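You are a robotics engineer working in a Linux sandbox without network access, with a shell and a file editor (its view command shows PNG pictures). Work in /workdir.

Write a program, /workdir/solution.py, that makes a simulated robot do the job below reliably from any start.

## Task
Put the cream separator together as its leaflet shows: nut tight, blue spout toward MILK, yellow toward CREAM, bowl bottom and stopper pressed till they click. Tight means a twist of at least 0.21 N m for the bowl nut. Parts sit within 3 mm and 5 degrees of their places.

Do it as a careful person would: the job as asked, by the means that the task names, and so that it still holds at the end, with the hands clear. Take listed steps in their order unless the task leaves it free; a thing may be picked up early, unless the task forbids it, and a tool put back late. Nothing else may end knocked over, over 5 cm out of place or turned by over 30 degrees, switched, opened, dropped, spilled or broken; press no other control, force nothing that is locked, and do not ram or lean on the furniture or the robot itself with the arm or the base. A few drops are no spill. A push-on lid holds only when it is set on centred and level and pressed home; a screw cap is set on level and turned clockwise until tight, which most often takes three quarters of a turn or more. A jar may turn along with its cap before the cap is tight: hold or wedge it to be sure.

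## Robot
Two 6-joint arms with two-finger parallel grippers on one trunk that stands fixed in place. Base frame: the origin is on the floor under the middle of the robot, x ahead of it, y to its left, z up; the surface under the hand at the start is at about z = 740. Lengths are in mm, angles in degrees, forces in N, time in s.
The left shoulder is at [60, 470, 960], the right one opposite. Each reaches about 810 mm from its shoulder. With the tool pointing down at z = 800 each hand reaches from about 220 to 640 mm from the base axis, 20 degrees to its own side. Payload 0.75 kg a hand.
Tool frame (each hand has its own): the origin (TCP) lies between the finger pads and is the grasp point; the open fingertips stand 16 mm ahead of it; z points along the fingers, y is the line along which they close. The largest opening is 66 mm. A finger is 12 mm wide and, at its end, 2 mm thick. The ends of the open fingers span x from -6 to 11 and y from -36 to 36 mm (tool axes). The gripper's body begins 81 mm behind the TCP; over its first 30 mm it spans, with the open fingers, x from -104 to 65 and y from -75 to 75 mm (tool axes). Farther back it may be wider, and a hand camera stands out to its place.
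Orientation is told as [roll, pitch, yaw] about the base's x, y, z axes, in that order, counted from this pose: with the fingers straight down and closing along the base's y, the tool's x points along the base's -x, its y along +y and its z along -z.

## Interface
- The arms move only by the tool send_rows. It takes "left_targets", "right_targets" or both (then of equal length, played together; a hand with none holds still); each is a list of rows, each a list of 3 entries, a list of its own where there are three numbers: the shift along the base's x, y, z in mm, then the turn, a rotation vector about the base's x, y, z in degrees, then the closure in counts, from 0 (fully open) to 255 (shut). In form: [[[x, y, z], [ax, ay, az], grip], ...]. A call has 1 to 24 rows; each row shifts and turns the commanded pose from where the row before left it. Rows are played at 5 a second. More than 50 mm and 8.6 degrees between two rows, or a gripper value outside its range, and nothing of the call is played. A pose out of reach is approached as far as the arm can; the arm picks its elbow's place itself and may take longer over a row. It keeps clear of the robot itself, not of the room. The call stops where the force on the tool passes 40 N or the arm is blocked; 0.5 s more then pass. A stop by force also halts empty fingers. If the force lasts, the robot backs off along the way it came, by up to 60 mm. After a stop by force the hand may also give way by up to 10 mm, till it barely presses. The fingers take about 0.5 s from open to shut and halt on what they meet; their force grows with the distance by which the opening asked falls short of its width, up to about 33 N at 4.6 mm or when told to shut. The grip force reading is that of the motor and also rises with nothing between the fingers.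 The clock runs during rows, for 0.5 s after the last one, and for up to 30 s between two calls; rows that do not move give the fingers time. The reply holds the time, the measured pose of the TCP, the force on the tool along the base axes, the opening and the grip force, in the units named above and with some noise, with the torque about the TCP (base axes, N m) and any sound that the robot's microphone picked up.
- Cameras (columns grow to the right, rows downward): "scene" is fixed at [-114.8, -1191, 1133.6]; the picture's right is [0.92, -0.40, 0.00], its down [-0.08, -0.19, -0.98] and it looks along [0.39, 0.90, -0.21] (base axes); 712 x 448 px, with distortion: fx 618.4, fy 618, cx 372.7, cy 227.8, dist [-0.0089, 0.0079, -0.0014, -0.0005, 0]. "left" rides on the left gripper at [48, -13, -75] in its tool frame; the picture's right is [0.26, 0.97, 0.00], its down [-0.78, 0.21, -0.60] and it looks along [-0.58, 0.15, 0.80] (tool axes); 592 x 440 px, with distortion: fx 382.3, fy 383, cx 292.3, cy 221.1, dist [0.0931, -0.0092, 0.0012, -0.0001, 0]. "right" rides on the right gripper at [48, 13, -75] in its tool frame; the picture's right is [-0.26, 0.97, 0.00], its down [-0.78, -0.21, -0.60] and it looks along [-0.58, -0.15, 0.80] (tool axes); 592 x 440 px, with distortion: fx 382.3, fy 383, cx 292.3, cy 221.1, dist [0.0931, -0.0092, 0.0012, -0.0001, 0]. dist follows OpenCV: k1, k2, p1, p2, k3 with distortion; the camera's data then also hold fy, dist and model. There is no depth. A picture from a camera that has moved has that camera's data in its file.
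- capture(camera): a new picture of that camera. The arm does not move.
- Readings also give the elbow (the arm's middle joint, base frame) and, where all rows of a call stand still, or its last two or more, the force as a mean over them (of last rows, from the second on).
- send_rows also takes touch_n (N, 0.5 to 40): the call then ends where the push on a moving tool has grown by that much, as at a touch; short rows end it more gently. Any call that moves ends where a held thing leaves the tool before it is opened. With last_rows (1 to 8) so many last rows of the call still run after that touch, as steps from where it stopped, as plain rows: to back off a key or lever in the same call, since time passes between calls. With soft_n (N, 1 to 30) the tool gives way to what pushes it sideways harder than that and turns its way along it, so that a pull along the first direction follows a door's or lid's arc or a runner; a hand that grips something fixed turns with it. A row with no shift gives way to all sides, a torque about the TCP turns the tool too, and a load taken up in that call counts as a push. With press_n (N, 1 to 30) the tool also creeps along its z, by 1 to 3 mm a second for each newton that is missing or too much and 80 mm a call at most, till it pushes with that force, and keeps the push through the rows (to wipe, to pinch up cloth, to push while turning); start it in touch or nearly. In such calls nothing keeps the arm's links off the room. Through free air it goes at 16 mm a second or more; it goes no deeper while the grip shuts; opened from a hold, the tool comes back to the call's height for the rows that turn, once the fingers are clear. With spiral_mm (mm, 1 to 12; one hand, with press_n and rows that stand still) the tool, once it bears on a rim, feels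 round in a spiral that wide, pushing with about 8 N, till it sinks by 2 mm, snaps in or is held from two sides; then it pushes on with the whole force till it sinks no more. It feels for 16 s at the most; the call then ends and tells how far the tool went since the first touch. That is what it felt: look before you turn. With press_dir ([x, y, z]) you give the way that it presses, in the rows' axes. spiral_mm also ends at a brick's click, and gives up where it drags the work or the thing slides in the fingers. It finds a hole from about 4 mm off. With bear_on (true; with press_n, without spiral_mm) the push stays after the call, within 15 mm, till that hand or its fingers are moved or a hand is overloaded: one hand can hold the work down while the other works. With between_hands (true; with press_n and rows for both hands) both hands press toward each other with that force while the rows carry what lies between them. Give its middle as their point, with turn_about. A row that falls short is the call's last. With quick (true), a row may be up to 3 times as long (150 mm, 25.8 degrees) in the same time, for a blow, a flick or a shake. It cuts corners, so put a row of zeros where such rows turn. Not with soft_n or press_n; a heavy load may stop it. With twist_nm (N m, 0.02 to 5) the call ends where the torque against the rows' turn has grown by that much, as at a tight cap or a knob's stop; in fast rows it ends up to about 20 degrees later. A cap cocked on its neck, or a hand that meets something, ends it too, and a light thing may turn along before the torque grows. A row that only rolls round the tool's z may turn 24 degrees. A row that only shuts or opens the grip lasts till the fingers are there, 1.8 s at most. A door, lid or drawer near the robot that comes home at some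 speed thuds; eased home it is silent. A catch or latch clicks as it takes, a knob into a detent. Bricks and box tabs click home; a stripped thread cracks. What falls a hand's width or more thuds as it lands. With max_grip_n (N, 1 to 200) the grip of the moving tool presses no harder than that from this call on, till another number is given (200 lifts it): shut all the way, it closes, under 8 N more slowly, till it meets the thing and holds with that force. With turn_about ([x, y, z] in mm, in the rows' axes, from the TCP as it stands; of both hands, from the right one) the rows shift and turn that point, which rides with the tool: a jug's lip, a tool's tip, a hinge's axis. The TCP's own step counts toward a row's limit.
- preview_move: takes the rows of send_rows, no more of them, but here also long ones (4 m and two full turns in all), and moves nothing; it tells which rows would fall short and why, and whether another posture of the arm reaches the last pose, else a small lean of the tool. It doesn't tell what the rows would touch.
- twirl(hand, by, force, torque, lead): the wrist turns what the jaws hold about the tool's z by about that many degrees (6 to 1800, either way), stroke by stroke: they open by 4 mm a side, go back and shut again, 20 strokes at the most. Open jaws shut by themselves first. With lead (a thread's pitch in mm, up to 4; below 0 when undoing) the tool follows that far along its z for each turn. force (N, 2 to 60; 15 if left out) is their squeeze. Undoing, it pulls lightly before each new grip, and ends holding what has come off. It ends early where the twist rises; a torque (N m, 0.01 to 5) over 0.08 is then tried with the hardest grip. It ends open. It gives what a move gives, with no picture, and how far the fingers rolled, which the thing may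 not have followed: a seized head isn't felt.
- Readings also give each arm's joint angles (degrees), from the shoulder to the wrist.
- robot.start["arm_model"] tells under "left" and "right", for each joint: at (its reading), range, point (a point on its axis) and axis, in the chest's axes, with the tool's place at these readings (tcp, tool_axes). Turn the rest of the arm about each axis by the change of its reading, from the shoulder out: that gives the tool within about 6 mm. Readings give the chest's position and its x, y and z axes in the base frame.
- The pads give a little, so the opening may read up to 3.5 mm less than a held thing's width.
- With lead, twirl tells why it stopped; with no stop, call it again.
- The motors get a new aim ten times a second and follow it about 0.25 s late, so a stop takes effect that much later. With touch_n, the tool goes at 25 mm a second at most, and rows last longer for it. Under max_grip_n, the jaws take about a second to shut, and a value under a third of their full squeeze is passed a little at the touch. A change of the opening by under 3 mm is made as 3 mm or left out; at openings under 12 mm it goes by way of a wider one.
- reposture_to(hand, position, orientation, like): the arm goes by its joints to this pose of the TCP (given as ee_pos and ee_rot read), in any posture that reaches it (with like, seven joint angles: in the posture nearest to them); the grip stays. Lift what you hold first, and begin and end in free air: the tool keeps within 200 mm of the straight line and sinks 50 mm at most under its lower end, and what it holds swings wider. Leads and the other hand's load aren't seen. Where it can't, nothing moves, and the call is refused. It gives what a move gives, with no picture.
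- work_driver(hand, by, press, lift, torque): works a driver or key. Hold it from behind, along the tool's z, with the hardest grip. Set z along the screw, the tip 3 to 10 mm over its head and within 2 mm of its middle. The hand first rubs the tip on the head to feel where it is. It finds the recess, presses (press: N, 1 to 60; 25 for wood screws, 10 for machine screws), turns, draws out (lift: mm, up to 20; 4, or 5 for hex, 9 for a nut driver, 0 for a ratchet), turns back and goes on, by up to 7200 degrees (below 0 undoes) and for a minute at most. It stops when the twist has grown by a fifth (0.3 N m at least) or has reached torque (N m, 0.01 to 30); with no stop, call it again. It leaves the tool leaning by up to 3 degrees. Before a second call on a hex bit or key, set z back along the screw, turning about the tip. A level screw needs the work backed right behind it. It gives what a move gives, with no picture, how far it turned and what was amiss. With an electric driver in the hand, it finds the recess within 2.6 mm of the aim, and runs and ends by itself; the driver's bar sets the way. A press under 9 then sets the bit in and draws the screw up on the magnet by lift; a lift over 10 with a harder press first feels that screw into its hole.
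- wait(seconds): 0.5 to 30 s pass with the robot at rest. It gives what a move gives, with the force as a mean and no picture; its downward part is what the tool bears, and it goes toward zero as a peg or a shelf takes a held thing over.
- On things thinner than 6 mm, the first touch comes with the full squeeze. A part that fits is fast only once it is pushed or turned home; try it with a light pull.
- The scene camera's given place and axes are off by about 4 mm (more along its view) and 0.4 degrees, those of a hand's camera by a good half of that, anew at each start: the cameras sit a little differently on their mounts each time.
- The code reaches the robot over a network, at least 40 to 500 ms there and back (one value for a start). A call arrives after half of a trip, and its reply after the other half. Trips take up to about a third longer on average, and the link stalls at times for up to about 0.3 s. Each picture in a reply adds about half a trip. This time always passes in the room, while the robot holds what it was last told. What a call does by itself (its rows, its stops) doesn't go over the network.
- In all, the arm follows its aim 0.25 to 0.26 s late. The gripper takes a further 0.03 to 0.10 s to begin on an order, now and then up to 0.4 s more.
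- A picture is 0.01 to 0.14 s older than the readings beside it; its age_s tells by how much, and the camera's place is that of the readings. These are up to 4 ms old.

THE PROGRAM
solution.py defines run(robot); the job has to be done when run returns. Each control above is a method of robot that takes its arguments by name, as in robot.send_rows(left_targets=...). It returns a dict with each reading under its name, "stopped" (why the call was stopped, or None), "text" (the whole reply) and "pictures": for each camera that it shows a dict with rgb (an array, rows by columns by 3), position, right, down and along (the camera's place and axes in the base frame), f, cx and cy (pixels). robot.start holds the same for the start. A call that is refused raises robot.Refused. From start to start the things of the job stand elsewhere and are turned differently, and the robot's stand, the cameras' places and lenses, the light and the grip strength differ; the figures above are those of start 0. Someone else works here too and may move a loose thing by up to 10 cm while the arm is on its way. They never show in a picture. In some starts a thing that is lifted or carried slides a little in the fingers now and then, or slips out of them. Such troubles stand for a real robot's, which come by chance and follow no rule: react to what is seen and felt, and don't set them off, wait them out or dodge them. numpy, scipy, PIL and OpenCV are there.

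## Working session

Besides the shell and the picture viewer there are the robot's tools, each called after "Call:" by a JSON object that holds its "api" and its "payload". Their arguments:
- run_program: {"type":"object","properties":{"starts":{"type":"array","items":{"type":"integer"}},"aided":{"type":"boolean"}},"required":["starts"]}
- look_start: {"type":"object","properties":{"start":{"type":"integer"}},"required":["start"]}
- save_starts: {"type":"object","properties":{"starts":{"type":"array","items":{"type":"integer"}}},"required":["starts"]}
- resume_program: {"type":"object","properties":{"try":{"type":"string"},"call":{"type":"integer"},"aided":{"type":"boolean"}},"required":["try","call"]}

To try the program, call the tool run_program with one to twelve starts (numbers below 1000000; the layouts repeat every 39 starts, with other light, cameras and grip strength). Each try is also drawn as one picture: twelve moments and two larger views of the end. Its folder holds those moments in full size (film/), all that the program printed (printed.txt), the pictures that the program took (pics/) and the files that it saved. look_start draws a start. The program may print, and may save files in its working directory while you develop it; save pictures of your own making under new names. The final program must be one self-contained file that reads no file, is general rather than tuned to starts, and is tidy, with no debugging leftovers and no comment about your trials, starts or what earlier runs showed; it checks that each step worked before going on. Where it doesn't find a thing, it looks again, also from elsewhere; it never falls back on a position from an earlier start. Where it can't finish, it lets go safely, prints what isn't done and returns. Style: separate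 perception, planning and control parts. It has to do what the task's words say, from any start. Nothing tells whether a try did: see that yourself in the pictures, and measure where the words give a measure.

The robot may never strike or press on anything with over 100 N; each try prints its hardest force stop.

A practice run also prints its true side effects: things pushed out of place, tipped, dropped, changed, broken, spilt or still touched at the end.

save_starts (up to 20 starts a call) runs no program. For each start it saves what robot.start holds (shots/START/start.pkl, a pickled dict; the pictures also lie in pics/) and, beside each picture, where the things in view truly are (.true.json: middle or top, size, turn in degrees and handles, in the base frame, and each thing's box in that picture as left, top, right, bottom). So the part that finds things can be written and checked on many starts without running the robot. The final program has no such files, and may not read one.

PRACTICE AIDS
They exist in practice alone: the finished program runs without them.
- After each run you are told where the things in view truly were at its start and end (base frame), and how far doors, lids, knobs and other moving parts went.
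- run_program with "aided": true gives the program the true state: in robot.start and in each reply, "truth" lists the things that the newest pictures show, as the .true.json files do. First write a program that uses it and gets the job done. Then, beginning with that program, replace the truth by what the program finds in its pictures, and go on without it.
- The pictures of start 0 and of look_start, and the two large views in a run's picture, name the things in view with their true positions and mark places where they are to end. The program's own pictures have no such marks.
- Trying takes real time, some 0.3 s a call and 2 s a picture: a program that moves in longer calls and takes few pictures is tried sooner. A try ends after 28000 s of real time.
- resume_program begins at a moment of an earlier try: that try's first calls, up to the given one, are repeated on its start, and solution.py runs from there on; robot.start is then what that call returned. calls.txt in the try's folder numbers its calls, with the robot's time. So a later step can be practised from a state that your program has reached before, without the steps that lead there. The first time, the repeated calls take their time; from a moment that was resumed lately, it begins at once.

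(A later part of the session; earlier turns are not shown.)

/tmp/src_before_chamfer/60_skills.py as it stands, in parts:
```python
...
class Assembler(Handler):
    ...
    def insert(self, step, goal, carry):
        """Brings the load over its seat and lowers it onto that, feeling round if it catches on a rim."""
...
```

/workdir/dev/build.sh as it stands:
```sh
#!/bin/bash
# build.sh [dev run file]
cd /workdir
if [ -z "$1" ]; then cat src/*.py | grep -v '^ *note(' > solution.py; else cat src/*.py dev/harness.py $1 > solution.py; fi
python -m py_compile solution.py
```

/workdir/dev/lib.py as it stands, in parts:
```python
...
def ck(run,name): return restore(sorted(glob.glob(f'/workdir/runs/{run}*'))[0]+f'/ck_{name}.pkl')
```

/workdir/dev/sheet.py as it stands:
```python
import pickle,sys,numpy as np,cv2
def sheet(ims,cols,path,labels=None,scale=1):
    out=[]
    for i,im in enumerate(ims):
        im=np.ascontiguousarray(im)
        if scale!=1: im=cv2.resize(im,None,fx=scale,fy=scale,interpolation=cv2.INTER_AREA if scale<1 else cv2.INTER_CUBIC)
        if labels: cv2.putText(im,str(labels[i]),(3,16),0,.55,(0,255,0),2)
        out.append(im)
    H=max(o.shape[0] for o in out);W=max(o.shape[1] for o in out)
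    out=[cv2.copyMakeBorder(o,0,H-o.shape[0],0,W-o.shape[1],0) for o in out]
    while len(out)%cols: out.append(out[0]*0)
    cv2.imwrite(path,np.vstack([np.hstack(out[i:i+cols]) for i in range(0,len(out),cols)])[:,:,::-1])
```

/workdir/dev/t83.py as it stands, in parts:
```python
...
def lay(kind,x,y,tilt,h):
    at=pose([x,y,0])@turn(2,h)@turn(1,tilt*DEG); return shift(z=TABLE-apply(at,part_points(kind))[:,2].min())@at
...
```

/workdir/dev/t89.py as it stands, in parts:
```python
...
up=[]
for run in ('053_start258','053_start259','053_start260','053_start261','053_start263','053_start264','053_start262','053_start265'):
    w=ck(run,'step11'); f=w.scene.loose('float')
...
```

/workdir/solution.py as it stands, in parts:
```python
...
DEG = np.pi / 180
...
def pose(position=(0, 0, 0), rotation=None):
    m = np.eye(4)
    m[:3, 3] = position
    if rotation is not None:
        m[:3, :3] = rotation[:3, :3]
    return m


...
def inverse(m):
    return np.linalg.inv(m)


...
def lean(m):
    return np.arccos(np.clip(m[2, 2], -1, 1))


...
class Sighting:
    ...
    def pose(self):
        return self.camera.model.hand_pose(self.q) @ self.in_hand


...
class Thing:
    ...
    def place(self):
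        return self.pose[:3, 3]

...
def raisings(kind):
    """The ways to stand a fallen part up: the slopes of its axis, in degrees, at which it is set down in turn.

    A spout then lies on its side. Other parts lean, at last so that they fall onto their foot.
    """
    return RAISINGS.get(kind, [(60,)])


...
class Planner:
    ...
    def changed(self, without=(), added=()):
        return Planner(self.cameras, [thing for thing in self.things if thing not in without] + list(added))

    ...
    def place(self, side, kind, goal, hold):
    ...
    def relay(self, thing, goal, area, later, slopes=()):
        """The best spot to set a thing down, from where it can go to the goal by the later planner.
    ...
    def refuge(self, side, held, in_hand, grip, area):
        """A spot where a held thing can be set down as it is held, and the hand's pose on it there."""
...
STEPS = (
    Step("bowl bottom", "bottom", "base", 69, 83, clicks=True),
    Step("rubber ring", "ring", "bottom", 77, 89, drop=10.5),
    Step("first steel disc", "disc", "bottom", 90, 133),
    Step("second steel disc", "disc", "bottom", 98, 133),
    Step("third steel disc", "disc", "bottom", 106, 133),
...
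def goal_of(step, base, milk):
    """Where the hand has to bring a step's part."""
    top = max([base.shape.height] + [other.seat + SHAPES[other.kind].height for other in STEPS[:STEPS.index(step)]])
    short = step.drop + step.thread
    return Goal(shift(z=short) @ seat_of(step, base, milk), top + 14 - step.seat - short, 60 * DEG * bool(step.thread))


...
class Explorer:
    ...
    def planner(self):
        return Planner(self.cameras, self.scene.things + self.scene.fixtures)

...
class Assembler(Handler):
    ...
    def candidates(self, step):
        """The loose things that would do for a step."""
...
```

```bash
cd /workdir; cut -c1-220 runs/060_start262/notes.txt | grep -v "] down\|] near" | awk '/move kind/{f=1} f' | head -60
```

```text
[788] move kind=float start=[ 434.87 -332.24  762.1 ] to=[ 488.66 -274.36  762.  ] side=right cost=23.74
[790] before grip there=True fresh=True s=0.59 share=1.00 off=[ 0.07  0.08  0.22  0.12 -0.05 -0.  ] votes=0.00
[793] before grip there=True fresh=True s=0.56 share=1.00 off=[ 0.09 -0.   -0.19 -0.33  0.13  0.  ] votes=0.00
[797] at grip miss=[ 0.21  0.07 -0.99 -0.13  0.06  0.22]
[798] closed miss=[-0.19 -1.42 -1.5   0.1   0.18  0.47] opening=42.40 width=44 f=[ 2.8  1.3 -0.4]
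[800] held scores=[0.49 0.5 ] moved=[ 0.67 -0.03 -0.61 -0.58  0.22  0.  ]
[802] held scores=[0.57 0.57] moved=[-0.13 -0.54  0.39  0.23 -0.83  0.75]
[805] in miss=[0.12 0.14 0.92 0.08 0.09 0.12] f=[-4.5 -1.4  1.8]
[806] in miss=[ 0.63  0.34  0.93  0.3   0.12 -0.24] f=[ 1.1 -0.2  2.3]
[807] in miss=[ 0.64  0.23  0.93  0.34  0.05 -0.29] f=[ 2.8 -0.2  9. ]
[814] plan direct=inf relay=23.66 side=None tilt=None
[814] move kind=float start=[ 492.61 -272.12  762.24] to=[ 351.67 -336.11  758.05] side=right cost=23.66
[816] before grip there=True fresh=True s=0.64 share=1.00 off=[ 0.24 -0.17 -0.15  0.07 -0.02  0.04] votes=0.00
[819] before grip there=True fresh=True s=0.60 share=1.00 off=[-0.06 -0.01  0.04 -0.05  0.   -0.02] votes=0.00
[822] at grip miss=[-0.21  0.04 -0.47 -0.02  0.    0.11]
[823] closed miss=[ 0.94  0.46 -0.56  0.04 -0.15 -0.01] opening=42.40 width=44 f=[-2.6 -0.6  2. ]
[825] held scores=[0.58 0.53] moved=[ 0.3   3.13 -0.13 -0.33  0.21 -0.26]
[827] held scores=[0.64 0.64] moved=[0.39 0.34 1.38 0.06 0.01 0.09]
[830] in miss=[-0.02 -0.01 -0.83  0.03 -0.19 -0.21] f=[-3.5 -2.7  4.2]
[837] gone kind=float s=0.10 share=1.00
[837] plan direct=0.00 relay=False side=right tilt=0.00
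[839] before grip there=True fresh=True s=0.66 share=0.91 off=[-0.43 -0.28 -0.01  0.   -0.    0.  ] votes=0.00
[842] before grip there=True fresh=True s=0.64 share=0.95 off=[-0.01 -0.05  0.   -0.   -0.    0.  ] votes=0.00
[845] at grip miss=[ 0.31 -0.15  0.62 -0.01  0.03  0.01]
[846] closed miss=[ 0.26 -0.84 -0.17  0.06 -0.16  0.11] opening=10.70 width=11.80 f=[0.5 0.8 8.6]
[848] held scores=[0.7  0.71] moved=[ 0.21 -1.09 -0.24 -0.42 -0.18  0.  ]
[850] held scores=[0.71 0.71] moved=[ 0.02  0.09 -0.07  0.17 -0.13 -0.  ]
[852] held scores=[0.72 0.72] moved=[-0.1  -0.1  -0.06 -0.36  0.43  0.  ]
[854] entry miss=[ 0.42 -0.69 -0.91 -0.19  0.02  0.13] f=[ 0.3 -0.2 -2.7]
[855] in miss=[ 1.43 -0.55  1.73  0.11 -0.25 -0.26] f=[5.1 4.1 1.5]
[856] in miss=[-0.28 -0.08 11.21  0.24  0.04 -0.05] f=[1.  1.  2.1]
[857] in miss=[ 0.27 -0.82  1.22  0.11 -0.25 -0.13] f=[-0.1  0.8  0.6]
[864] seated off=[-0.24 -2.03  0.33  0.09 -0.06 -0.  ]
[864] misfit share=1.35 off=[ 1.37 -3.8   0.33  0.09 -0.06 -0.  ]
[864] TROUBLE why=the part stands askew in its seat
[866] seated off=[-0.22 -2.06  0.34  0.1  -0.06 -0.  ]
[866] plan direct=0.88 relay=False side=right tilt=5.00
[868] before grip there=True fresh=True s=0.80 share=1.00 off=[-0.07 -0.03  0.99  0.28  0.14  0.  ] votes=0.00
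[871] before grip there=True fresh=True s=0.70 share=0.86 off=[-0.07 -0.05 -0.27 -0.09  0.07  0.  ] votes=0.00
[874] at grip miss=[-0.15  0.75  0.96 -0.08 -0.15 -0.01]
[875] closed miss=[-0.26  0.25  0.06 -0.07 -0.15 -0.21] opening=10.50 width=11.80 f=[-1.6 -0.6  3. ]
[878] held scores=[0.82 0.82] moved=[ 0.14  0.84 -1.8  -0.29 -0.81 -0.  ]
[880] held scores=[0.71 0.71] moved=[-0.13 -0.02  0.17 -0.21  0.17 -0.  ]
[882] held scores=[0.76 0.76] moved=[-0.09  0.25  0.27  0.67  0.14 -0.  ]
[889] entry miss=[-0.43  0.29 -0.29 -0.42  0.19  0.01] f=[-3.5 -4.8 -2.9]
[890] in miss=[ 0.87  2.19  0.26  0.21 -0.04 -0.34] f=[5.3 4.9 0.4]
[891] in miss=[ 2.2   1.8  14.11  0.45 -0.42 -0.25] f=[5.  4.8 1.1]
[892] in miss=[ 2.42  1.55  9.11  0.36 -0.63 -0.03] f=[5.3 4.3 1.8]
[893] in miss=[ 1.69  1.7   1.11  0.45 -0.52 -0.03] f=[0.9 0.9 1. ]
[900] seated off=[ 0.42  2.04  0.21  0.02 -0.04 -0.  ]
[900] misfit share=0.66 off=[ 1.98  0.22  0.21  0.02 -0.04 -0.  ]
```

```bash
cd /workdir; export OMP_NUM_THREADS=1; dev/build.sh; python dev/unused.py; awk 'length>120' solution.py; grep -n "note\b\|traceback\|pickle\|open(\|truth\|DEV" solution.py; wc -l solution.py; grep -n "#" solution.py | grep -v "# ====\|# ----" ; sed -n 1,45p solution.py; diff final_v053.py solution.py; python -m pyflakes solution.py 2>&1 | head
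```

```text
[]
645:        The spread says how far the truth may be from that. Returns None where too little is in view.
2863 solution.py
29:# Geometry: poses are 4 x 4 matrices in mm, angles are radians
148:# Arm model
263:# The parts' shapes
421:# Perception: one picture
728:# Perception: finding the parts, and the arms' errors with them
1272:# Planning: grips, views and routes
1826:# Planning: the leaflet's steps
1892:# Control: one arm
2113:# Control: moving about and looking
2232:# Control: taking, lowering and letting go
2382:# Control: the assembly
"""Puts a cream separator together with two arms and their hand cameras.

Perception lays models of the parts on the edges in the pictures, which also gives the arms' errors. Planning picks
arm, grip, view and route. Control moves the arms, checks each step by sight, feel and sound, and repeats what failed.
"""

import itertools
from contextlib import suppress
from dataclasses import dataclass
from functools import cache, cached_property

import cv2
import numpy as np
from scipy import fft, ndimage, special
from scipy.sparse.csgraph import dijkstra
from scipy.spatial.transform import Rotation

DEG = np.pi / 180
UP = np.array([0.0, 0.0, 1.0])
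TABLE = 740.0
HANDS = ("right", "left")


class Trouble(Exception):
    """A step did not work out; the text says what was seen or felt."""


# ======================================================================================
# Geometry: poses are 4 x 4 matrices in mm, angles are radians
# ======================================================================================

def unit(v):
    return v / np.maximum(np.linalg.norm(v, axis=-1, keepdims=True), 1e-12)


def turn(axis, angle):
    """Rotation about coordinate axis 0, 1 or 2; the angle may be an array."""
    angle = np.asarray(angle, float)
    i, j = (axis + 1) % 3, (axis + 2) % 3
    m = np.zeros(angle.shape + (4, 4))
    m[..., axis, axis] = m[..., 3, 3] = 1
    m[..., i, i] = m[..., j, j] = np.cos(angle)
    m[..., j, i] = np.sin(angle)
    m[..., i, j] = -m[..., j, i]
    return m
394c394
<     "float": Shape([(0, 24), (5.9, 24), (5.9, 9.7), (22, 9.7), (22, 0), (0, 0)]),
---
>     "float": Shape([(0, 24), (5.9, 24), (5.9, 9.8), (22, 9.8), (22, 2), (20.5, 0), (0, 0)], soft=[(22, 2)]),
803a804,808
>     def fallen(self):
>         """Whether it lies on its side or upside down. The stopper always lies."""
>         return self.kind != "stopper" and lean(self.pose) > 45 * DEG
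> 
>     @property
1174a1180,1182
>         if seen is not None and seen.support <= KINDS[thing.kind].again and thing.fallen:
>             tries = twist_grid(*[steps(4.5, 1.5)] * 3, *[steps(9, 3) * DEG] * 2)
>             seen = picture.fit(thing.shape, thing.pose, spread(4, 4, 6), tries, others, boxes=False) or seen
1312c1320
<     "float": [Grip(0, 10.1, 4.8, 44, 60, 60, (75, 85), wall=180)],
---
>     "float": [Grip(0, 10.1, 4.8, 44, 60, 60, (0, 15, 30, 45, 75, 85), wall=180)],
1321a1330,1331
> RAISINGS = {"blue": [(90,)], "yellow": [(90,)], "float": [(60,), (138, 60)]}
> 
1393,1397c1403,1415
< def half_raised(shape):
<     """Poses on the way from upside down to upright: a spout lies on its side, other parts lean, about to fall flat."""
<     slope, turns = (90, (66, -66)) if shape.boxes else (60, (0, 180))
<     foot = shape.outline[shape.outline[:, 1] == 0, 0].max()
<     return shift(z=TABLE + foot * np.sin(slope * DEG)) @ turn(1, slope * DEG) @ turn(2, np.array(turns) * DEG)
---
> def raisings(kind):
>     """The ways to stand a fallen part up: the slopes of its axis, in degrees, at which it is set down in turn.
> 
>     A spout then lies on its side. Other parts lean, at last so that they fall onto their foot.
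>     """
>     return RAISINGS.get(kind, [(60,)])
> 
> 
> def leaning(kind, slope):
>     """The poses in which a part touches the table with its axis at a slope."""
>     shape, tipped = SHAPES[kind], turn(1, slope * DEG)
>     lowest = apply(tipped, shape.points)[:, 2].min()
>     return shift(z=TABLE - lowest) @ tipped @ turn(2, np.array((66, -66) if shape.boxes else (0, 180)) * DEG)
1580,1581c1598,1599
<     def free_spots(self, thing, area, half_way=False):
<         """Poses in which the thing could be set down within the area's outline, well clear of all else."""
---
>     def free_spots(self, thing, area, slopes=()):
>         """Poses, at rest or at these slopes, in which the thing could be set down in the area, well clear of all."""
1584c1602
<         rests = half_raised(thing.shape) if half_way else [resting(thing.kind, thing.pose)]
---
>         rests = [at for slope in slopes for at in leaning(thing.kind, slope)] or [resting(thing.kind, thing.pose)]
1586c1604
<         turns = TURNS[::3] if half_way or thing.shape.boxes or thing.kind == "stopper" else np.zeros(1)
---
>         turns = TURNS[::3] if slopes or thing.shape.boxes or thing.kind == "stopper" else np.zeros(1)
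1622c1640
<     def relay(self, thing, goal, area, later, half_way=False):
---
>     def relay(self, thing, goal, area, later, slopes=()):
1625,1626c1643,1644
<         With half_way, a thing that has fallen over is only half raised there.
<         Returns the cost of both ways, the spot and the carry to it; or None.
---
>         With slopes, a thing that has fallen over is raised to the first of them there, and later to the others.
>         Returns the cost of the whole way, the spot and the carry to it; or None.
1628,1629c1646,1647
<         spots, room = self.changed(added=later.things).free_spots(thing, area, half_way)
<         if half_way:
---
>         spots, room = self.changed(added=later.things).free_spots(thing, area, slopes[:1])
>         if slopes:
1647c1665,1666
<             moved = Thing(thing.kind, spot.pose if thing.shape.boxes else resting(thing.kind, spot.pose), None)
---
>             stays = thing.shape.boxes or slopes[1:]
>             moved = Thing(thing.kind, spot.pose if stays else resting(thing.kind, spot.pose), None)
1650c1669,1670
<             onward = later.carry(moved, goal)
---
>             later.things.append(moved)
>             onward = later.onward_cost(moved, goal, area, slopes[1:])
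1652,1654c1672,1673
<             there = onward and self.carry(thing, spot)
<             if there:
<                 found.append((there.cost + onward.cost, spot, there))
---
>             if np.isfinite(onward) and (there := self.carry(thing, spot)):
>                 found.append((there.cost + onward, spot, there))
1656a1676,1683
>     def onward_cost(self, thing, goal, area, slopes):
>         """The cost of taking a thing to the goal: directly, or after raising it through these slopes."""
>         if slopes:
>             relay = self.relay(thing, goal, area, self, slopes)
>             return relay[0] if relay else np.inf
>         carry = self.carry(thing, goal)
>         return carry.cost if carry else np.inf
> 
1661c1688
<         spots, room = self.free_spots(held, area, half_way=grip.wall > 0)
---
>         spots, room = self.free_spots(held, area, raisings(held.kind)[-1] if grip.wall else ())
2436,2437c2463,2464
<             if not carry and not relay and thing.kind != "stopper" and lean(thing.pose) > 45 * DEG:
<                 relay = planner.relay(thing, goal, self.area, planner, half_way=True)
---
>             for slopes in raisings(thing.kind) if not carry and thing.fallen else ():
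>                 relay = relay or planner.relay(thing, goal, self.area, planner, slopes)
python3.13: No module named pyflakes
```

```bash
cd /workdir; export OMP_NUM_THREADS=1; cp solution.py final_v061.py; cp -r src src_v061; cd dev; python - <<'EOF'
from lib import *
from t83 import lay
for k,kind in ((8,'blue'),(13,'stopper'),(4,'disc')):
    w=ck('053_start260',f'step{k}'); p=w.planner; t=w.candidates(STEPS[k])[0]; g=goal_of(STEPS[k],w.base,w.milk); t0=time.time()
    r=p.relay(t,g,w.area,p); print(kind,r and round(r[0],1),len(p.things),len(w.planner.things),round(time.time()-t0,1))
    if kind!='stopper':
        t.pose=lay(kind,*t.place[:2],180,0); p=w.planner
        r=p.relay(t,g,w.area,p,raisings(kind)[0]); print(' fallen',t.fallen,r and round(r[0],1),round(time.time()-t0,1))
        if r:
            s=p.changed(without=[t]).refuge(r[2].side,t,inverse(r[2].pick),r[2].grip,w.area); print(' refuge',s[0].pose[:3,3],lean(s[0].pose)/DEG)
EOF
```

```text
blue 0.8 18 18 4.3
 fallen True 12.0 21.4
 refuge [ 306.84 -250.01  794.9 ] 90.0
stopper 3.5 18 18 23.2
disc 0.1 18 18 0.2
 fallen True 11.4 2.6
 refuge [415.35 236.39 768.49] 59.99999999999999
```

Call:
{"api": "run_program", "payload": {"starts": [270,271,272,273,274,275,276,277,278,279,280,281]}}

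```text
start 270: the program ran to its end; ended at 1179 s after 838 calls; force stops 0; side effects: none; picture: runs/061_start270/film.png
truly, at the start (base frame, mm): rubber ring middle [262.0, 162.0, 751.0], turned -103.0 degrees; steel disc middle [412.0, -19.0, 751.0], turned 142.0 degrees; steel disc middle [404.0, 115.0, 751.0], turned -97.0 degrees; steel disc middle [378.0, 231.0, 751.0], turned 25.0 degrees; brass top disc middle [496.0, 168.0, 751.0], turned 93.0 degrees; bowl hood middle [544.0, 3.0, 772.0], turned -96.0 degrees; blue milk spout middle [283.0, -292.0, 772.0], turned 97.0 degrees; yellow cream spout middle [471.0, -310.0, 766.0], turned -76.0 degrees; float chamber middle [302.0, -473.0, 759.0], turned 120.0 degrees; orange float middle [519.0, -91.0, 752.0], turned 95.0 degrees; milk can middle [524.0, -494.0, 779.0], turned -87.0 degrees; bowl bottom middle [291.0, 10.0, 786.0], turned -94.0 degrees; bowl nut middle [543.0, -153.0, 747.0], turned 34.0 degrees; can stopper middle [300.0, -103.0, 751.0], turned 173.0 degrees; ring rest middle [262.0, 162.0, 744.0], turned -103.0 degrees; stopper holder middle [260.0, -150.0, 751.0], turned -90.0 degrees
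truly, at the end (base frame, mm): blue milk spout middle [419.0, -126.0, 830.0], turned -89.0 degrees; yellow cream spout middle [420.0, -175.0, 882.0], turned -90.0 degrees; float chamber middle [421.0, -150.0, 921.0], turned 164.0 degrees; milk can middle [422.0, -150.0, 968.0], turned -41.0 degrees; can stopper middle [422.0, -150.0, 987.0], turned 98.0 degrees; ring rest middle [262.0, 162.0, 744.0], turned -103.0 degrees
rubber ring: the part doesn't show in the hand
float: the part stands askew in its seat
float: the part stands askew in its seat
The separator is put together.

start 271: the program ran to its end; ended at 1267 s after 762 calls; force stops 0; side effects: none; picture: runs/061_start271/film.png
truly, at the start (base frame, mm): rubber ring middle [334.0, 126.0, 751.0], turned -107.0 degrees; steel disc middle [462.0, 55.0, 751.0], turned 162.0 degrees; steel disc middle [581.0, -182.0, 751.0], turned -141.0 degrees; steel disc middle [362.0, 247.0, 751.0], turned -171.0 degrees; brass top disc middle [459.0, 167.0, 751.0], turned -167.0 degrees; bowl hood middle [598.0, 134.0, 772.0], turned 124.0 degrees; blue milk spout middle [340.0, -270.0, 772.0], turned 91.0 degrees; yellow cream spout middle [545.0, -311.0, 766.0], turned -176.0 degrees; float chamber middle [358.0, -522.0, 759.0], turned -66.0 degrees; orange float middle [562.0, -87.0, 752.0], turned -145.0 degrees; milk can middle [583.0, -477.0, 779.0], turned 105.0 degrees; bowl bottom middle [332.0, -10.0, 786.0], turned -94.0 degrees; bowl nut middle [447.0, -41.0, 747.0], turned 93.0 degrees; can stopper middle [475.0, -431.0, 751.0], turned 0.0 degrees; stopper holder middle [310.0, -150.0, 751.0], turned -90.0 degrees; ring rest middle [334.0, 126.0, 744.0], turned -107.0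 degrees
truly, at the end (base frame, mm): blue milk spout middle [470.0, -126.0, 830.0], turned -90.0 degrees; yellow cream spout middle [470.0, -175.0, 882.0], turned -90.0 degrees; float chamber middle [470.0, -149.0, 921.0], turned -16.0 degrees; milk can middle [469.0, -150.0, 968.0], turned 151.0 degrees; can stopper middle [469.0, -150.0, 987.0], turned -157.0 degrees
float: the part stands askew in its seat
The separator is put together.

start 272: the program ran to its end; ended at 1248 s after 746 calls; force stops 0; side effects: none; picture: runs/061_start272/film.png
truly, at the start (base frame, mm): rubber ring middle [267.0, 207.0, 751.0], turned -116.0 degrees; steel disc middle [506.0, 4.0, 751.0], turned -154.0 degrees; steel disc middle [384.0, 176.0, 751.0], turned 97.0 degrees; steel disc middle [453.0, 311.0, 751.0], turned -5.0 degrees; brass top disc middle [602.0, 251.0, 751.0], turned -33.0 degrees; bowl hood middle [534.0, 133.0, 772.0], turned -161.0 degrees; blue milk spout middle [295.0, -213.0, 772.0], turned 97.0 degrees; yellow cream spout middle [493.0, -232.0, 766.0], turned -95.0 degrees; float chamber middle [313.0, -393.0, 759.0], turned 15.0 degrees; orange float middle [661.0, -368.0, 752.0], turned -28.0 degrees; milk can middle [501.0, -403.0, 779.0], turned -95.0 degrees; bowl bottom middle [314.0, 50.0, 786.0], turned -98.0 degrees; can stopper middle [290.0, -66.0, 750.0], turned 129.0 degrees; ring rest middle [267.0, 207.0, 744.0], turned -116.0 degrees; stopper holder middle [260.0, -50.0, 751.0], turned -90.0 degrees; separator leaflet middle [710.0, -88.0, 873.0], turned -91.0 degrees
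truly, at the end (base frame, mm): blue milk spout middle [421.0, -26.0, 830.0], turned -92.0 degrees; yellow cream spout middle [420.0, -74.0, 882.0], turned -89.0 degrees; float chamber middle [419.0, -50.0, 921.0], turned 100.0 degrees; milk can middle [419.0, -51.0, 968.0], turned -62.0 degrees; can stopper middle [419.0, -51.0, 987.0], turned -150.0 degrees; ring rest middle [267.0, 206.0, 744.0], turned -115.0 degrees
blue spout: the part stands askew in its seat
float: the part stands askew in its seat
The separator is put together.

start 273: the program ran to its end; ended at 1156 s after 813 calls; force stops 0; side effects: none; picture: runs/061_start273/film.png
truly, at the start (base frame, mm): rubber ring middle [272.0, 305.0, 751.0], turned -81.0 degrees; steel disc middle [456.0, 379.0, 751.0], turned 152.0 degrees; steel disc middle [385.0, 261.0, 751.0], turned -90.0 degrees; steel disc middle [636.0, 286.0, 751.0], turned 32.0 degrees; brass top disc middle [496.0, 257.0, 751.0], turned 28.0 degrees; bowl hood middle [540.0, 8.0, 772.0], turned -6.0 degrees; blue milk spout middle [279.0, -182.0, 772.0], turned 94.0 degrees; yellow cream spout middle [489.0, -175.0, 766.0], turned -7.0 degrees; float chamber middle [286.0, -364.0, 759.0], turned -61.0 degrees; orange float middle [630.0, -311.0, 752.0], turned -43.0 degrees; milk can middle [468.0, -335.0, 779.0], turned -80.0 degrees; bowl bottom middle [400.0, 118.0, 786.0], turned -177.0 degrees; bowl nut middle [253.0, 65.0, 747.0], turned 67.0 degrees; can stopper middle [448.0, -88.0, 750.0], turned -121.0 degrees; stopper holder middle [260.0, 0.0, 751.0], turned -90.0 degrees; ring rest middle [272.0, 305.0, 744.0], turned -81.0 degrees
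truly, at the end (base frame, mm): blue milk spout middle [419.0, 24.0, 830.0], turned -86.0 degrees; yellow cream spout middle [420.0, -25.0, 882.0], turned -90.0 degrees; float chamber middle [420.0, -1.0, 921.0], turned -117.0 degrees; milk can middle [420.0, -1.0, 968.0], turned -57.0 degrees; can stopper middle [420.0, -1.0, 987.0], turned -5.0 degrees; ring rest middle [272.0, 306.0, 744.0], turned -81.0 degrees
float chamber: the right arm: stopped in row 7 (right hand): the held thing left the tool; the commanded pose is now the measured one
stopper: the part isn't where it was
The separator is put together.

start 274: the program ran to its end; ended at 1047 s after 768 calls; force stops 0; side effects: none; picture: runs/061_start274/film.png
truly, at the start (base frame, mm): rubber ring middle [291.0, 261.0, 751.0], turned -113.0 degrees; steel disc middle [389.0, 78.0, 751.0], turned -94.0 degrees; steel disc middle [441.0, 229.0, 751.0], turned -64.0 degrees; steel disc middle [450.0, 368.0, 751.0], turned -52.0 degrees; brass top disc middle [563.0, 320.0, 751.0], turned -23.0 degrees; bowl hood middle [554.0, 161.0, 772.0], turned -99.0 degrees; blue milk spout middle [288.0, -218.0, 772.0], turned 87.0 degrees; yellow cream spout middle [474.0, -184.0, 766.0], turned -88.0 degrees; float chamber middle [307.0, -399.0, 759.0], turned 69.0 degrees; orange float middle [581.0, -224.0, 752.0], turned -99.0 degrees; milk can middle [624.0, -383.0, 779.0], turned 136.0 degrees; bowl bottom middle [280.0, 82.0, 786.0], turned -90.0 degrees; bowl nut middle [358.0, 9.0, 747.0], turned 97.0 degrees; can stopper middle [564.0, -46.0, 751.0], turned -63.0 degrees; stopper holder middle [260.0, -50.0, 751.0], turned -90.0 degrees; ring rest middle [291.0, 261.0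, 744.0], turned -113.0 degrees
truly, at the end (base frame, mm): blue milk spout middle [421.0, -26.0, 830.0], turned -93.0 degrees; yellow cream spout middle [420.0, -74.0, 882.0], turned -89.0 degrees; float chamber middle [421.0, -50.0, 921.0], turned 47.0 degrees; milk can middle [421.0, -49.0, 968.0], turned -179.0 degrees; can stopper middle [421.0, -49.0, 987.0], turned -151.0 degrees; ring rest middle [291.0, 261.0, 744.0], turned -113.0 degrees
yellow spout: the part isn't where it was
float: the part stands askew in its seat
milk can: the part stands askew in its seat
The separator is put together.

start 275: the program ran to its end; ended at 1206 s after 851 calls; force stops 1, the hardest at 40 N; side effects: none; picture: runs/061_start275/film.png
truly, at the start (base frame, mm): rubber ring middle [309.0, 154.0, 751.0], turned -93.0 degrees; steel disc middle [401.0, 23.0, 751.0], turned -96.0 degrees; steel disc middle [561.0, 125.0, 751.0], turned 25.0 degrees; steel disc middle [671.0, 224.0, 751.0], turned -92.0 degrees; brass top disc middle [452.0, 188.0, 751.0], turned -173.0 degrees; bowl hood middle [519.0, -19.0, 772.0], turned -90.0 degrees; blue milk spout middle [280.0, -347.0, 772.0], turned 97.0 degrees; yellow cream spout middle [421.0, -337.0, 766.0], turned -92.0 degrees; float chamber middle [425.0, -499.0, 759.0], turned -94.0 degrees; orange float middle [543.0, -414.0, 752.0], turned -50.0 degrees; milk can middle [693.0, -481.0, 779.0], turned -77.0 degrees; bowl nut middle [559.0, -161.0, 747.0], turned -56.0 degrees; can stopper middle [280.0, -215.0, 750.0], turned -123.0 degrees; ring rest middle [309.0, 154.0, 744.0], turned -93.0 degrees; separator leaflet middle [724.0, -150.0, 873.0], turned -90.0 degrees
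truly, at the end (base frame, mm): blue milk spout middle [421.0, -126.0, 830.0], turned -91.0 degrees; yellow cream spout middle [420.0, -175.0, 882.0], turned -90.0 degrees; float chamber middle [420.0, -150.0, 921.0], turned -42.0 degrees; milk can middle [420.0, -150.0, 968.0], turned -37.0 degrees; can stopper middle [420.0, -150.0, 987.0], turned -161.0 degrees
rubber ring: the right arm: stopped in row 15 (right hand): the held thing left the tool; the commanded pose is now the measured one
second steel disc: the part isn't where it was
blue spout: the right arm: stopped in row 4 (right hand): the held thing left the tool; the commanded pose is now the measured one
The separator is put together.

start 276: the program ran to its end; ended at 1223 s after 818 calls; force stops 0; side effects: none; picture: runs/061_start276/film.png
truly, at the start (base frame, mm): rubber ring middle [306.0, 145.0, 751.0], turned -108.0 degrees; steel disc middle [559.0, -82.0, 751.0], turned 100.0 degrees; steel disc middle [288.0, 297.0, 751.0], turned 119.0 degrees; steel disc middle [433.0, 154.0, 751.0], turned -59.0 degrees; brass top disc middle [494.0, 264.0, 751.0], turned -112.0 degrees; bowl hood middle [613.0, 191.0, 772.0], turned 123.0 degrees; blue milk spout middle [281.0, -239.0, 772.0], turned 105.0 degrees; yellow cream spout middle [431.0, -261.0, 766.0], turned -94.0 degrees; float chamber middle [383.0, -438.0, 759.0], turned -103.0 degrees; orange float middle [578.0, -191.0, 752.0], turned -70.0 degrees; milk can middle [646.0, -420.0, 779.0], turned 48.0 degrees; bowl bottom middle [324.0, 8.0, 786.0], turned -71.0 degrees; bowl nut middle [476.0, -17.0, 747.0], turned -128.0 degrees; can stopper middle [507.0, 9.0, 750.0], turned 66.0 degrees; ring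 rest middle [306.0, 145.0, 744.0], turned -108.0 degrees; stopper holder middle [260.0, -100.0, 751.0], turned -90.0 degrees
truly, at the end (base frame, mm): blue milk spout middle [420.0, -77.0, 830.0], turned -89.0 degrees; yellow cream spout middle [421.0, -125.0, 882.0], turned -90.0 degrees; float chamber middle [422.0, -101.0, 921.0], turned -59.0 degrees; milk can middle [422.0, -101.0, 968.0], turned 88.0 degrees; can stopper middle [422.0, -101.0, 987.0], turned 77.0 degrees
The separator is put together.

start 277: the program ran to its end; ended at 1102 s after 739 calls; force stops 0; side effects: none; picture: runs/061_start277/film.png
truly, at the start (base frame, mm): rubber ring middle [272.0, 205.0, 751.0], turned -83.0 degrees; steel disc middle [618.0, 243.0, 751.0], turned 101.0 degrees; steel disc middle [439.0, -7.0, 751.0], turned 107.0 degrees; steel disc middle [402.0, 134.0, 751.0], turned 111.0 degrees; brass top disc middle [392.0, 232.0, 751.0], turned 101.0 degrees; bowl hood middle [505.0, 143.0, 772.0], turned -91.0 degrees; blue milk spout middle [274.0, -289.0, 772.0], turned 92.0 degrees; yellow cream spout middle [412.0, -251.0, 766.0], turned -84.0 degrees; float chamber middle [358.0, -460.0, 759.0], turned -166.0 degrees; orange float middle [558.0, -245.0, 752.0], turned -28.0 degrees; milk can middle [516.0, -444.0, 779.0], turned -86.0 degrees; bowl bottom middle [288.0, 61.0, 786.0], turned -89.0 degrees; bowl nut middle [554.0, -165.0, 747.0], turned 100.0 degrees; can stopper middle [336.0, -21.0, 751.0], turned 97.0 degrees; ring rest middle [272.0, 205.0, 744.0], turned -83.0 degrees; separator leaflet middle [707.0, -105.0, 873.0], turned -88.0 degrees
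truly, at the end (base frame, mm): blue milk spout middle [420.0, -76.0, 830.0], turned -89.0 degrees; yellow cream spout middle [421.0, -125.0, 882.0], turned -89.0 degrees; float chamber middle [421.0, -100.0, 921.0], turned -121.0 degrees; milk can middle [422.0, -99.0, 968.0], turned -41.0 degrees; can stopper middle [422.0, -99.0, 987.0], turned 165.0 degrees; ring rest middle [272.0, 205.0, 744.0], turned -83.0 degrees
The separator is put together.

start 278: the program ran to its end; ended at 1266 s after 684 calls; force stops 0; side effects: none; picture: runs/061_start278/film.png
truly, at the start (base frame, mm): rubber ring middle [272.0, 225.0, 751.0], turned -86.0 degrees; steel disc middle [548.0, -48.0, 751.0], turned -29.0 degrees; steel disc middle [259.0, 331.0, 751.0], turned -175.0 degrees; steel disc middle [392.0, 187.0, 751.0], turned -4.0 degrees; brass top disc middle [599.0, 266.0, 751.0], turned 177.0 degrees; bowl hood middle [501.0, 128.0, 772.0], turned -85.0 degrees; blue milk spout middle [290.0, -234.0, 772.0], turned 90.0 degrees; yellow cream spout middle [435.0, -216.0, 766.0], turned -83.0 degrees; float chamber middle [500.0, -405.0, 759.0], turned -170.0 degrees; orange float middle [570.0, -209.0, 752.0], turned 98.0 degrees; milk can middle [683.0, -358.0, 779.0], turned -170.0 degrees; bowl bottom middle [253.0, 98.0, 786.0], turned -92.0 degrees; can stopper middle [378.0, 18.0, 750.0], turned -75.0 degrees; stopper holder middle [260.0, -50.0, 751.0], turned -90.0 degrees; ring rest middle [272.0, 225.0, 744.0], turned -86.0 degrees; separator leaflet middle [709.0, -19.0, 873.0], turned -90.0 degrees
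truly, at the end (base frame, mm): blue milk spout middle [420.0, -25.0, 830.0], turned -92.0 degrees; yellow cream spout middle [420.0, -74.0, 882.0], turned -90.0 degrees; float chamber middle [421.0, -49.0, 921.0], turned -125.0 degrees; milk can middle [420.0, -50.0, 968.0], turned -136.0 degrees; can stopper middle [420.0, -50.0, 987.0], turned -168.0 degrees; ring rest middle [271.0, 224.0, 744.0], turned -86.0 degrees
brass disc: the part has left the fingers
The separator is put together.

start 279: the program ran to its end; ended at 1500 s after 741 calls; force stops 0; side effects: none; picture: runs/061_start279/film.png
truly, at the start (base frame, mm): rubber ring middle [263.0, 143.0, 751.0], turned -86.0 degrees; steel disc middle [465.0, -23.0, 751.0], turned 85.0 degrees; steel disc middle [383.0, 99.0, 751.0], turned 99.0 degrees; steel disc middle [420.0, 228.0, 751.0], turned 86.0 degrees; brass top disc middle [652.0, 188.0, 751.0], turned 176.0 degrees; bowl hood middle [544.0, 84.0, 772.0], turned 8.0 degrees; blue milk spout middle [268.0, -342.0, 772.0], turned 95.0 degrees; yellow cream spout middle [509.0, -268.0, 766.0], turned 163.0 degrees; float chamber middle [322.0, -511.0, 759.0], turned 80.0 degrees; orange float middle [555.0, -136.0, 752.0], turned -116.0 degrees; milk can middle [545.0, -470.0, 779.0], turned 55.0 degrees; bowl bottom middle [262.0, -11.0, 786.0], turned -98.0 degrees; bowl nut middle [503.0, 229.0, 747.0], turned -159.0 degrees; can stopper middle [299.0, -142.0, 751.0], turned -113.0 degrees; ring rest middle [263.0, 143.0, 744.0], turned -86.0 degrees; stopper holder middle [260.0, -150.0, 751.0], turned -90.0 degrees
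truly, at the end (base frame, mm): blue milk spout middle [419.0, -126.0, 830.0], turned -90.0 degrees; yellow cream spout middle [420.0, -174.0, 882.0], turned -90.0 degrees; float chamber middle [420.0, -149.0, 921.0], turned 135.0 degrees; milk can middle [421.0, -149.0, 968.0], turned 103.0 degrees; can stopper middle [421.0, -149.0, 987.0], turned -148.0 degrees
The separator is put together.

start 280: the program ran to its end; ended at 1184 s after 777 calls; force stops 0; side effects: none; picture: runs/061_start280/film.png
truly, at the start (base frame, mm): rubber ring middle [305.0, 159.0, 751.0], turned -97.0 degrees; steel disc middle [389.0, 23.0, 751.0], turned 34.0 degrees; steel disc middle [436.0, 121.0, 751.0], turned -89.0 degrees; steel disc middle [431.0, 275.0, 751.0], turned -90.0 degrees; brass top disc middle [555.0, 271.0, 751.0], turned -93.0 degrees; bowl hood middle [545.0, 144.0, 772.0], turned -95.0 degrees; blue milk spout middle [284.0, -279.0, 772.0], turned 99.0 degrees; yellow cream spout middle [430.0, -284.0, 766.0], turned -90.0 degrees; float chamber middle [412.0, -467.0, 759.0], turned 177.0 degrees; orange float middle [555.0, -245.0, 752.0], turned 1.0 degrees; milk can middle [601.0, -457.0, 779.0], turned -135.0 degrees; bowl bottom middle [279.0, 7.0, 786.0], turned -85.0 degrees; bowl nut middle [564.0, -22.0, 747.0], turned 139.0 degrees; can stopper middle [477.0, 8.0, 751.0], turned -135.0 degrees; ring rest middle [305.0, 159.0, 744.0], turned -97.0 degrees; stopper holder middle [260.0, -100.0, 751.0], turned -90.0 degrees
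truly, at the end (base frame, mm): blue milk spout middle [419.0, -76.0, 830.0], turned -90.0 degrees; yellow cream spout middle [421.0, -124.0, 882.0], turned -90.0 degrees; float chamber middle [421.0, -99.0, 921.0], turned -138.0 degrees; milk can middle [421.0, -99.0, 968.0], turned -87.0 degrees; can stopper middle [421.0, -99.0, 987.0], turned 124.0 degrees; ring rest middle [305.0, 160.0, 744.0], turned -97.0 degrees
float chamber: the part stands askew in its seat
float: the part stands askew in its seat
The separator is put together.

start 281: the program ran to its end; ended at 1563 s after 1081 calls; force stops 0; side effects: none; picture: runs/061_start281/film.png
truly, at the start (base frame, mm): rubber ring middle [311.0, 189.0, 751.0], turned -108.0 degrees; steel disc middle [617.0, -105.0, 751.0], turned 83.0 degrees; steel disc middle [456.0, 192.0, 751.0], turned 175.0 degrees; steel disc middle [433.0, 345.0, 751.0], turned -91.0 degrees; brass top disc middle [523.0, 283.0, 751.0], turned -103.0 degrees; bowl hood middle [583.0, 117.0, 772.0], turned -163.0 degrees; blue milk spout middle [307.0, -198.0, 772.0], turned 89.0 degrees; yellow cream spout middle [481.0, -219.0, 766.0], turned -78.0 degrees; float chamber middle [342.0, -401.0, 759.0], turned -77.0 degrees; orange float middle [607.0, -287.0, 752.0], turned 136.0 degrees; milk can middle [568.0, -439.0, 779.0], turned -32.0 degrees; bowl bottom middle [409.0, 52.0, 786.0], turned 106.0 degrees; bowl nut middle [618.0, 327.0, 747.0], turned 143.0 degrees; can stopper middle [613.0, 16.0, 750.0], turned 79.0 degrees; stopper holder middle [310.0, -50.0, 751.0], turned -90.0 degrees; ring rest middle [311.0, 189.0, 744.0], turned -108.0 degrees
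truly, at the end (base frame, mm): blue milk spout middle [470.0, -27.0, 830.0], turned -89.0 degrees; yellow cream spout middle [471.0, -75.0, 882.0], turned -90.0 degrees; float chamber middle [471.0, -49.0, 921.0], turned -111.0 degrees; milk can middle [471.0, -49.0, 968.0], turned 6.0 degrees; can stopper middle [471.0, -49.0, 987.0], turned 157.0 degrees; ring rest middle [310.0, 190.0, 744.0], turned -108.0 degrees
second steel disc: the left arm: stopped in row 6 (left hand): the held thing left the tool; the commanded pose is now the measured one
brass disc: the left arm: stopped in row 12 (left hand): the held thing left the tool; the commanded pose is now the measured one
yellow spout: the part stands askew in its seat
float: the part stands askew in its seat
float: the part stands askew in its seat
The separator is put together.
```

```bash
cd /workdir; cmp solution.py final_v061.py && echo "solution.py = final_v061.py"; ls runs/061_start270 runs/061_start270/film; ls runs/061_start270/pics | wc -l; ls runs/061_start270/pics | tail -6; head -c 600 runs/061_start270/printed.txt; echo; grep -v "send_rows$\|capture$" runs/061_start275/calls.txt | head; cat dev/t79.py
```

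```text
solution.py = final_v061.py
runs/061_start270:
calls.txt
film
film.png
pics
printed.txt
solution.py

runs/061_start270/film:
00_0s.png
01_25s.png
02_120s.png
03_151s.png
04_219s.png
05_276s.png
06_386s.png
07_478s.png
08_663s.png
09_822s.png
10_1068s.png
11_1179s.png
348
869_right.json
869_right.png
883_left.json
883_left.png
886_right.json
886_right.png
rubber ring: the part doesn't show in the hand
float: the part stands askew in its seat
float: the part stands askew in its seat
The separator is put together.

import glob,re,sys
for d in sorted(glob.glob(f'/workdir/runs/{sys.argv[1]}*')):
    k=None; seat={}; snaps=[]; nips=[]; other=[]; miss=None
    for l in open(d+'/notes.txt'):
        if (m:=re.match(r'\[\d+\] ==== (.*)',l)): k=m[1].strip()
        if (m:=re.match(r'\[(\d+)\] seated off=\[(.*)\]',l)): seat[k]=[float(x) for x in m[2].split()]
        if 'heard=' in l: (snaps if 'snap' in l or 'click' in l else other).append(k[:7]+':'+l.split('heard=')[1].strip())
        if (m:=re.match(r'\[\d+\] nip twists=\[(.*)\]',l)): nips.append(sorted(float(x) for x in m[1].split())[-2])
    print(d[-3:],snaps,other,'nips',nips,'z',[round(v[2],1) for v in list(seat.values())[:8]])
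```

View /workdir/runs/061_start275/film.png

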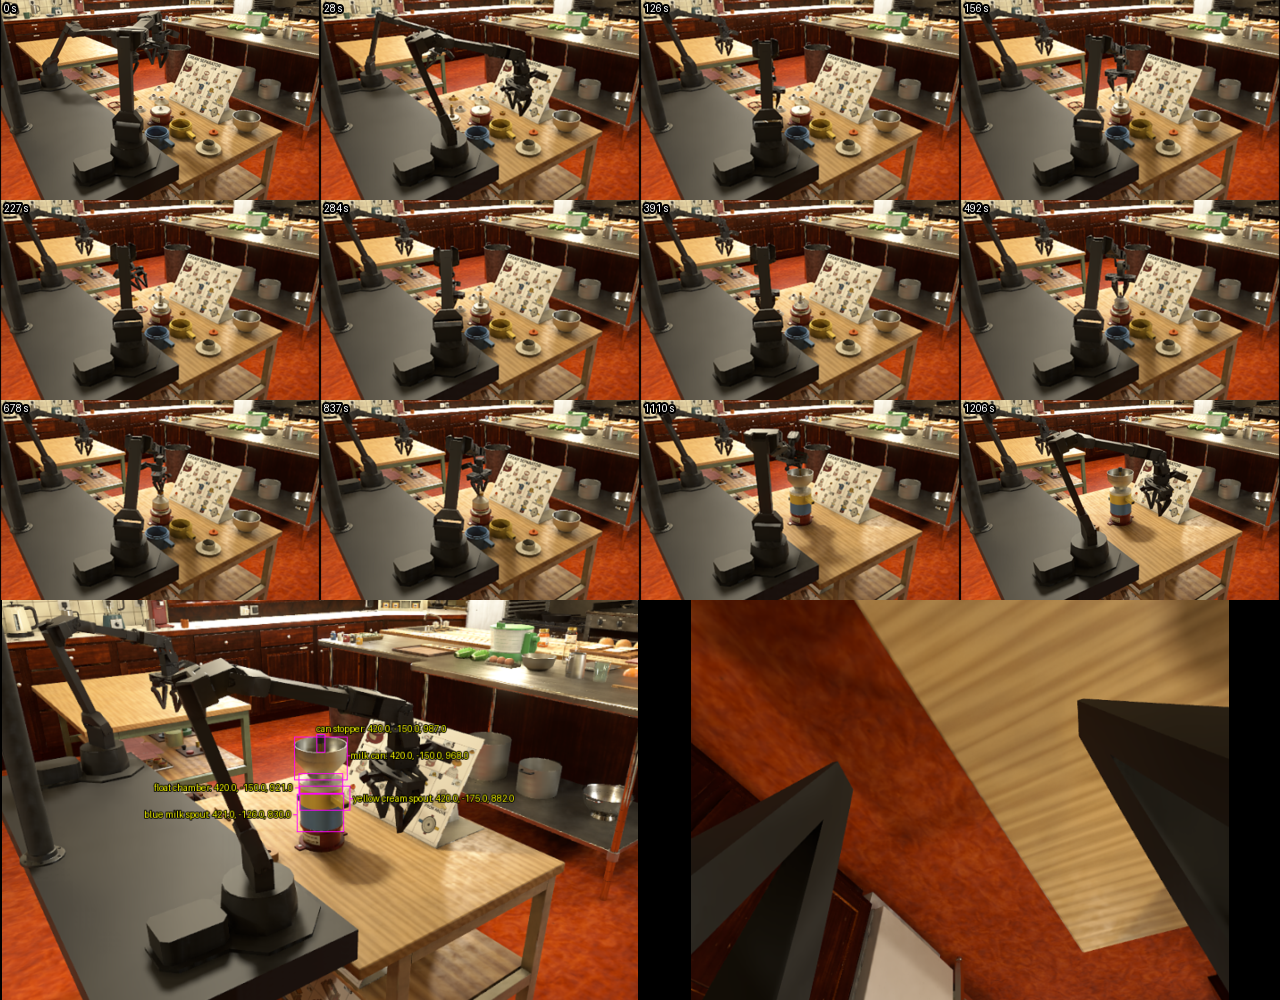

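```bash
cd /workdir; export OMP_NUM_THREADS=1; cat runs/061_start270/pics/869_right.json; echo; cat dev/sheet.py; sed -n 1,75p src/20_pictures.py; python - <<'EOF'
import sys,glob,cv2
sys.path.insert(0,'dev')
from sheet import sheet
ims=[];names=[]
for d in sorted(glob.glob('runs/061_start*')):
    f=sorted(glob.glob(d+'/film/*.png'))[-1]; im=cv2.imread(f)[:,:,::-1]; print(im.shape,end=' ')
    ims.append(im[100:,150:].copy()); names.append(d[-3:])
sheet(ims,4,'/workdir/pics/ends.png',names,.85)
EOF
```

```text
{"position": [374.3, -169.3, 1037.6], "right": [-0.4372, 0.899, 0.025], "down": [0.7202, 0.3334, 0.6085], "along": [0.5387, 0.2839, -0.7932], "f": 382.3, "cx": 292.3, "cy": 221.1, "fy": 383.0, "dist": [0.0931, -0.0092, 0.0012, -0.0001, 0], "model": "radial", "age_s": 0.038}
import pickle,sys,numpy as np,cv2
def sheet(ims,cols,path,labels=None,scale=1):
    out=[]
    for i,im in enumerate(ims):
        im=np.ascontiguousarray(im)
        if scale!=1: im=cv2.resize(im,None,fx=scale,fy=scale,interpolation=cv2.INTER_AREA if scale<1 else cv2.INTER_CUBIC)
        if labels: cv2.putText(im,str(labels[i]),(3,16),0,.55,(0,255,0),2)
        out.append(im)
    H=max(o.shape[0] for o in out);W=max(o.shape[1] for o in out)
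    out=[cv2.copyMakeBorder(o,0,H-o.shape[0],0,W-o.shape[1],0) for o in out]
    while len(out)%cols: out.append(out[0]*0)
    cv2.imwrite(path,np.vstack([np.hstack(out[i:i+cols]) for i in range(0,len(out),cols)])[:,:,::-1])


# ======================================================================================
# Perception: one picture
# ======================================================================================

def camera_pose(data):
    return pose(data["position"], orthonormal(np.array([data["right"], data["down"], data["along"]]).T))


def sample(image, pixels):
    """The image's values at places between its pixels."""
    flat = np.nan_to_num(pixels.reshape(-1, 2)).astype(np.float32)
    sheet = np.resize(flat, (len(flat) // 1024 + 1, 1024, 2))
    values = cv2.remap(image, sheet, None, cv2.INTER_LINEAR, borderMode=cv2.BORDER_CONSTANT)
    return values.reshape(-1, *image.shape[2:])[:len(flat)].reshape(*pixels.shape[:-1], *image.shape[2:])


def grain(tone, usable, blur):
    """Per pixel: how clear an edge is there, up to 1, times the cosine and sine of twice its normal's angle."""
    dx, dy = cv2.Sobel(tone, -1, 1, 0) / 8, cv2.Sobel(tone, -1, 0, 1) / 8
    tensor = np.dstack([(dx * dx - dy * dy).sum(2), 2 * (dx * dy).sum(2)])
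    tensor *= (usable / (np.linalg.norm(tensor, axis=2) + 25))[..., None]
    return cv2.GaussianBlur(tensor, (0, 0), blur)


def peaks(score, least, count):
    """The columns and rows of an image's highest peaks."""
    rows, columns = np.nonzero((score == cv2.dilate(score, np.ones((15, 15)))) & (score > least))
    return np.c_[columns, rows][np.argsort(-score[rows, columns])[:count]]


def grown_ellipse(points, normals, arc, pixel):
    """An ellipse through an arc of edge points and all others that go on from it.

    Returns the map that takes it to the unit circle, and those points' indices; or None.
    """
    for tolerance in (0.6, 2.5, 2.5, 2.5, 2.5, 1.2, 1.2):
        middle, sizes, angle = cv2.fitEllipseAMS((points[arc, :2] / pixel).astype(np.float32))
        if not 10 < min(sizes) <= max(sizes) < min(600, 5 * min(sizes)):
            return None
        frame = (shift(*middle) @ turn(2, angle * DEG))[:2, [0, 1, 3]] * [sizes[0] / 2, sizes[1] / 2, 1]
        to_circle = inverse(np.vstack([frame * pixel, UP]))
        slope = points @ to_circle.T * [1, 1, -1] @ to_circle
        across = slope[:, 0] + 1j * slope[:, 1]
        off = np.abs((slope * points).sum(axis=1) / across) / (2 * pixel)
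        near = np.flatnonzero((off < tolerance) & (np.abs((across / normals).imag) < 0.25 * np.abs(across)))
        if np.isin(arc, near).mean() < 0.5:
            return None
        arc = near
    return to_circle, arc


class Camera:
    """A hand camera: its lens, its place as the robot tells it, and its true place in the hand frame."""

    def __init__(self, model, data, tool):
        self.model = model
        self.focal, self.centre = np.array([data["f"], data["fy"]]), np.array([data["cx"], data["cy"]])
        self.distortion = data["dist"]
        self.told = inverse(tool) @ camera_pose(data)
        self.mount = inverse(FINGERTIPS) @ self.told

    def pixels(self, points):
        """Where points of the camera's frame show in the picture."""
        k1, k2, p1, p2, _ = self.distortion
        depth = np.maximum(points[..., 2], 1.0)
        x, y = points[..., 0] / depth, points[..., 1] / depth
        r = np.minimum(x * x + y * y, 3)
        k = 1 + k1 * r + k2 * r * r
        return np.stack([x * k + 2 * p1 * x * y + p2 * (r + 2 * x * x),
                         y * k + 2 * p2 * x * y + p1 * (r + 2 * y * y)], axis=-1) * self.focal + self.centre

    def rays(self, pixels):
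        """The points at depth 1 that show at these pixels."""
(400, 640, 3) (400, 640, 3) (400, 640, 3) (400, 640, 3) (400, 640, 3) (400, 640, 3) (400, 640, 3) (400, 640, 3) (400, 640, 3) (400, 640, 3) (400, 640, 3) (400, 640, 3) 
```

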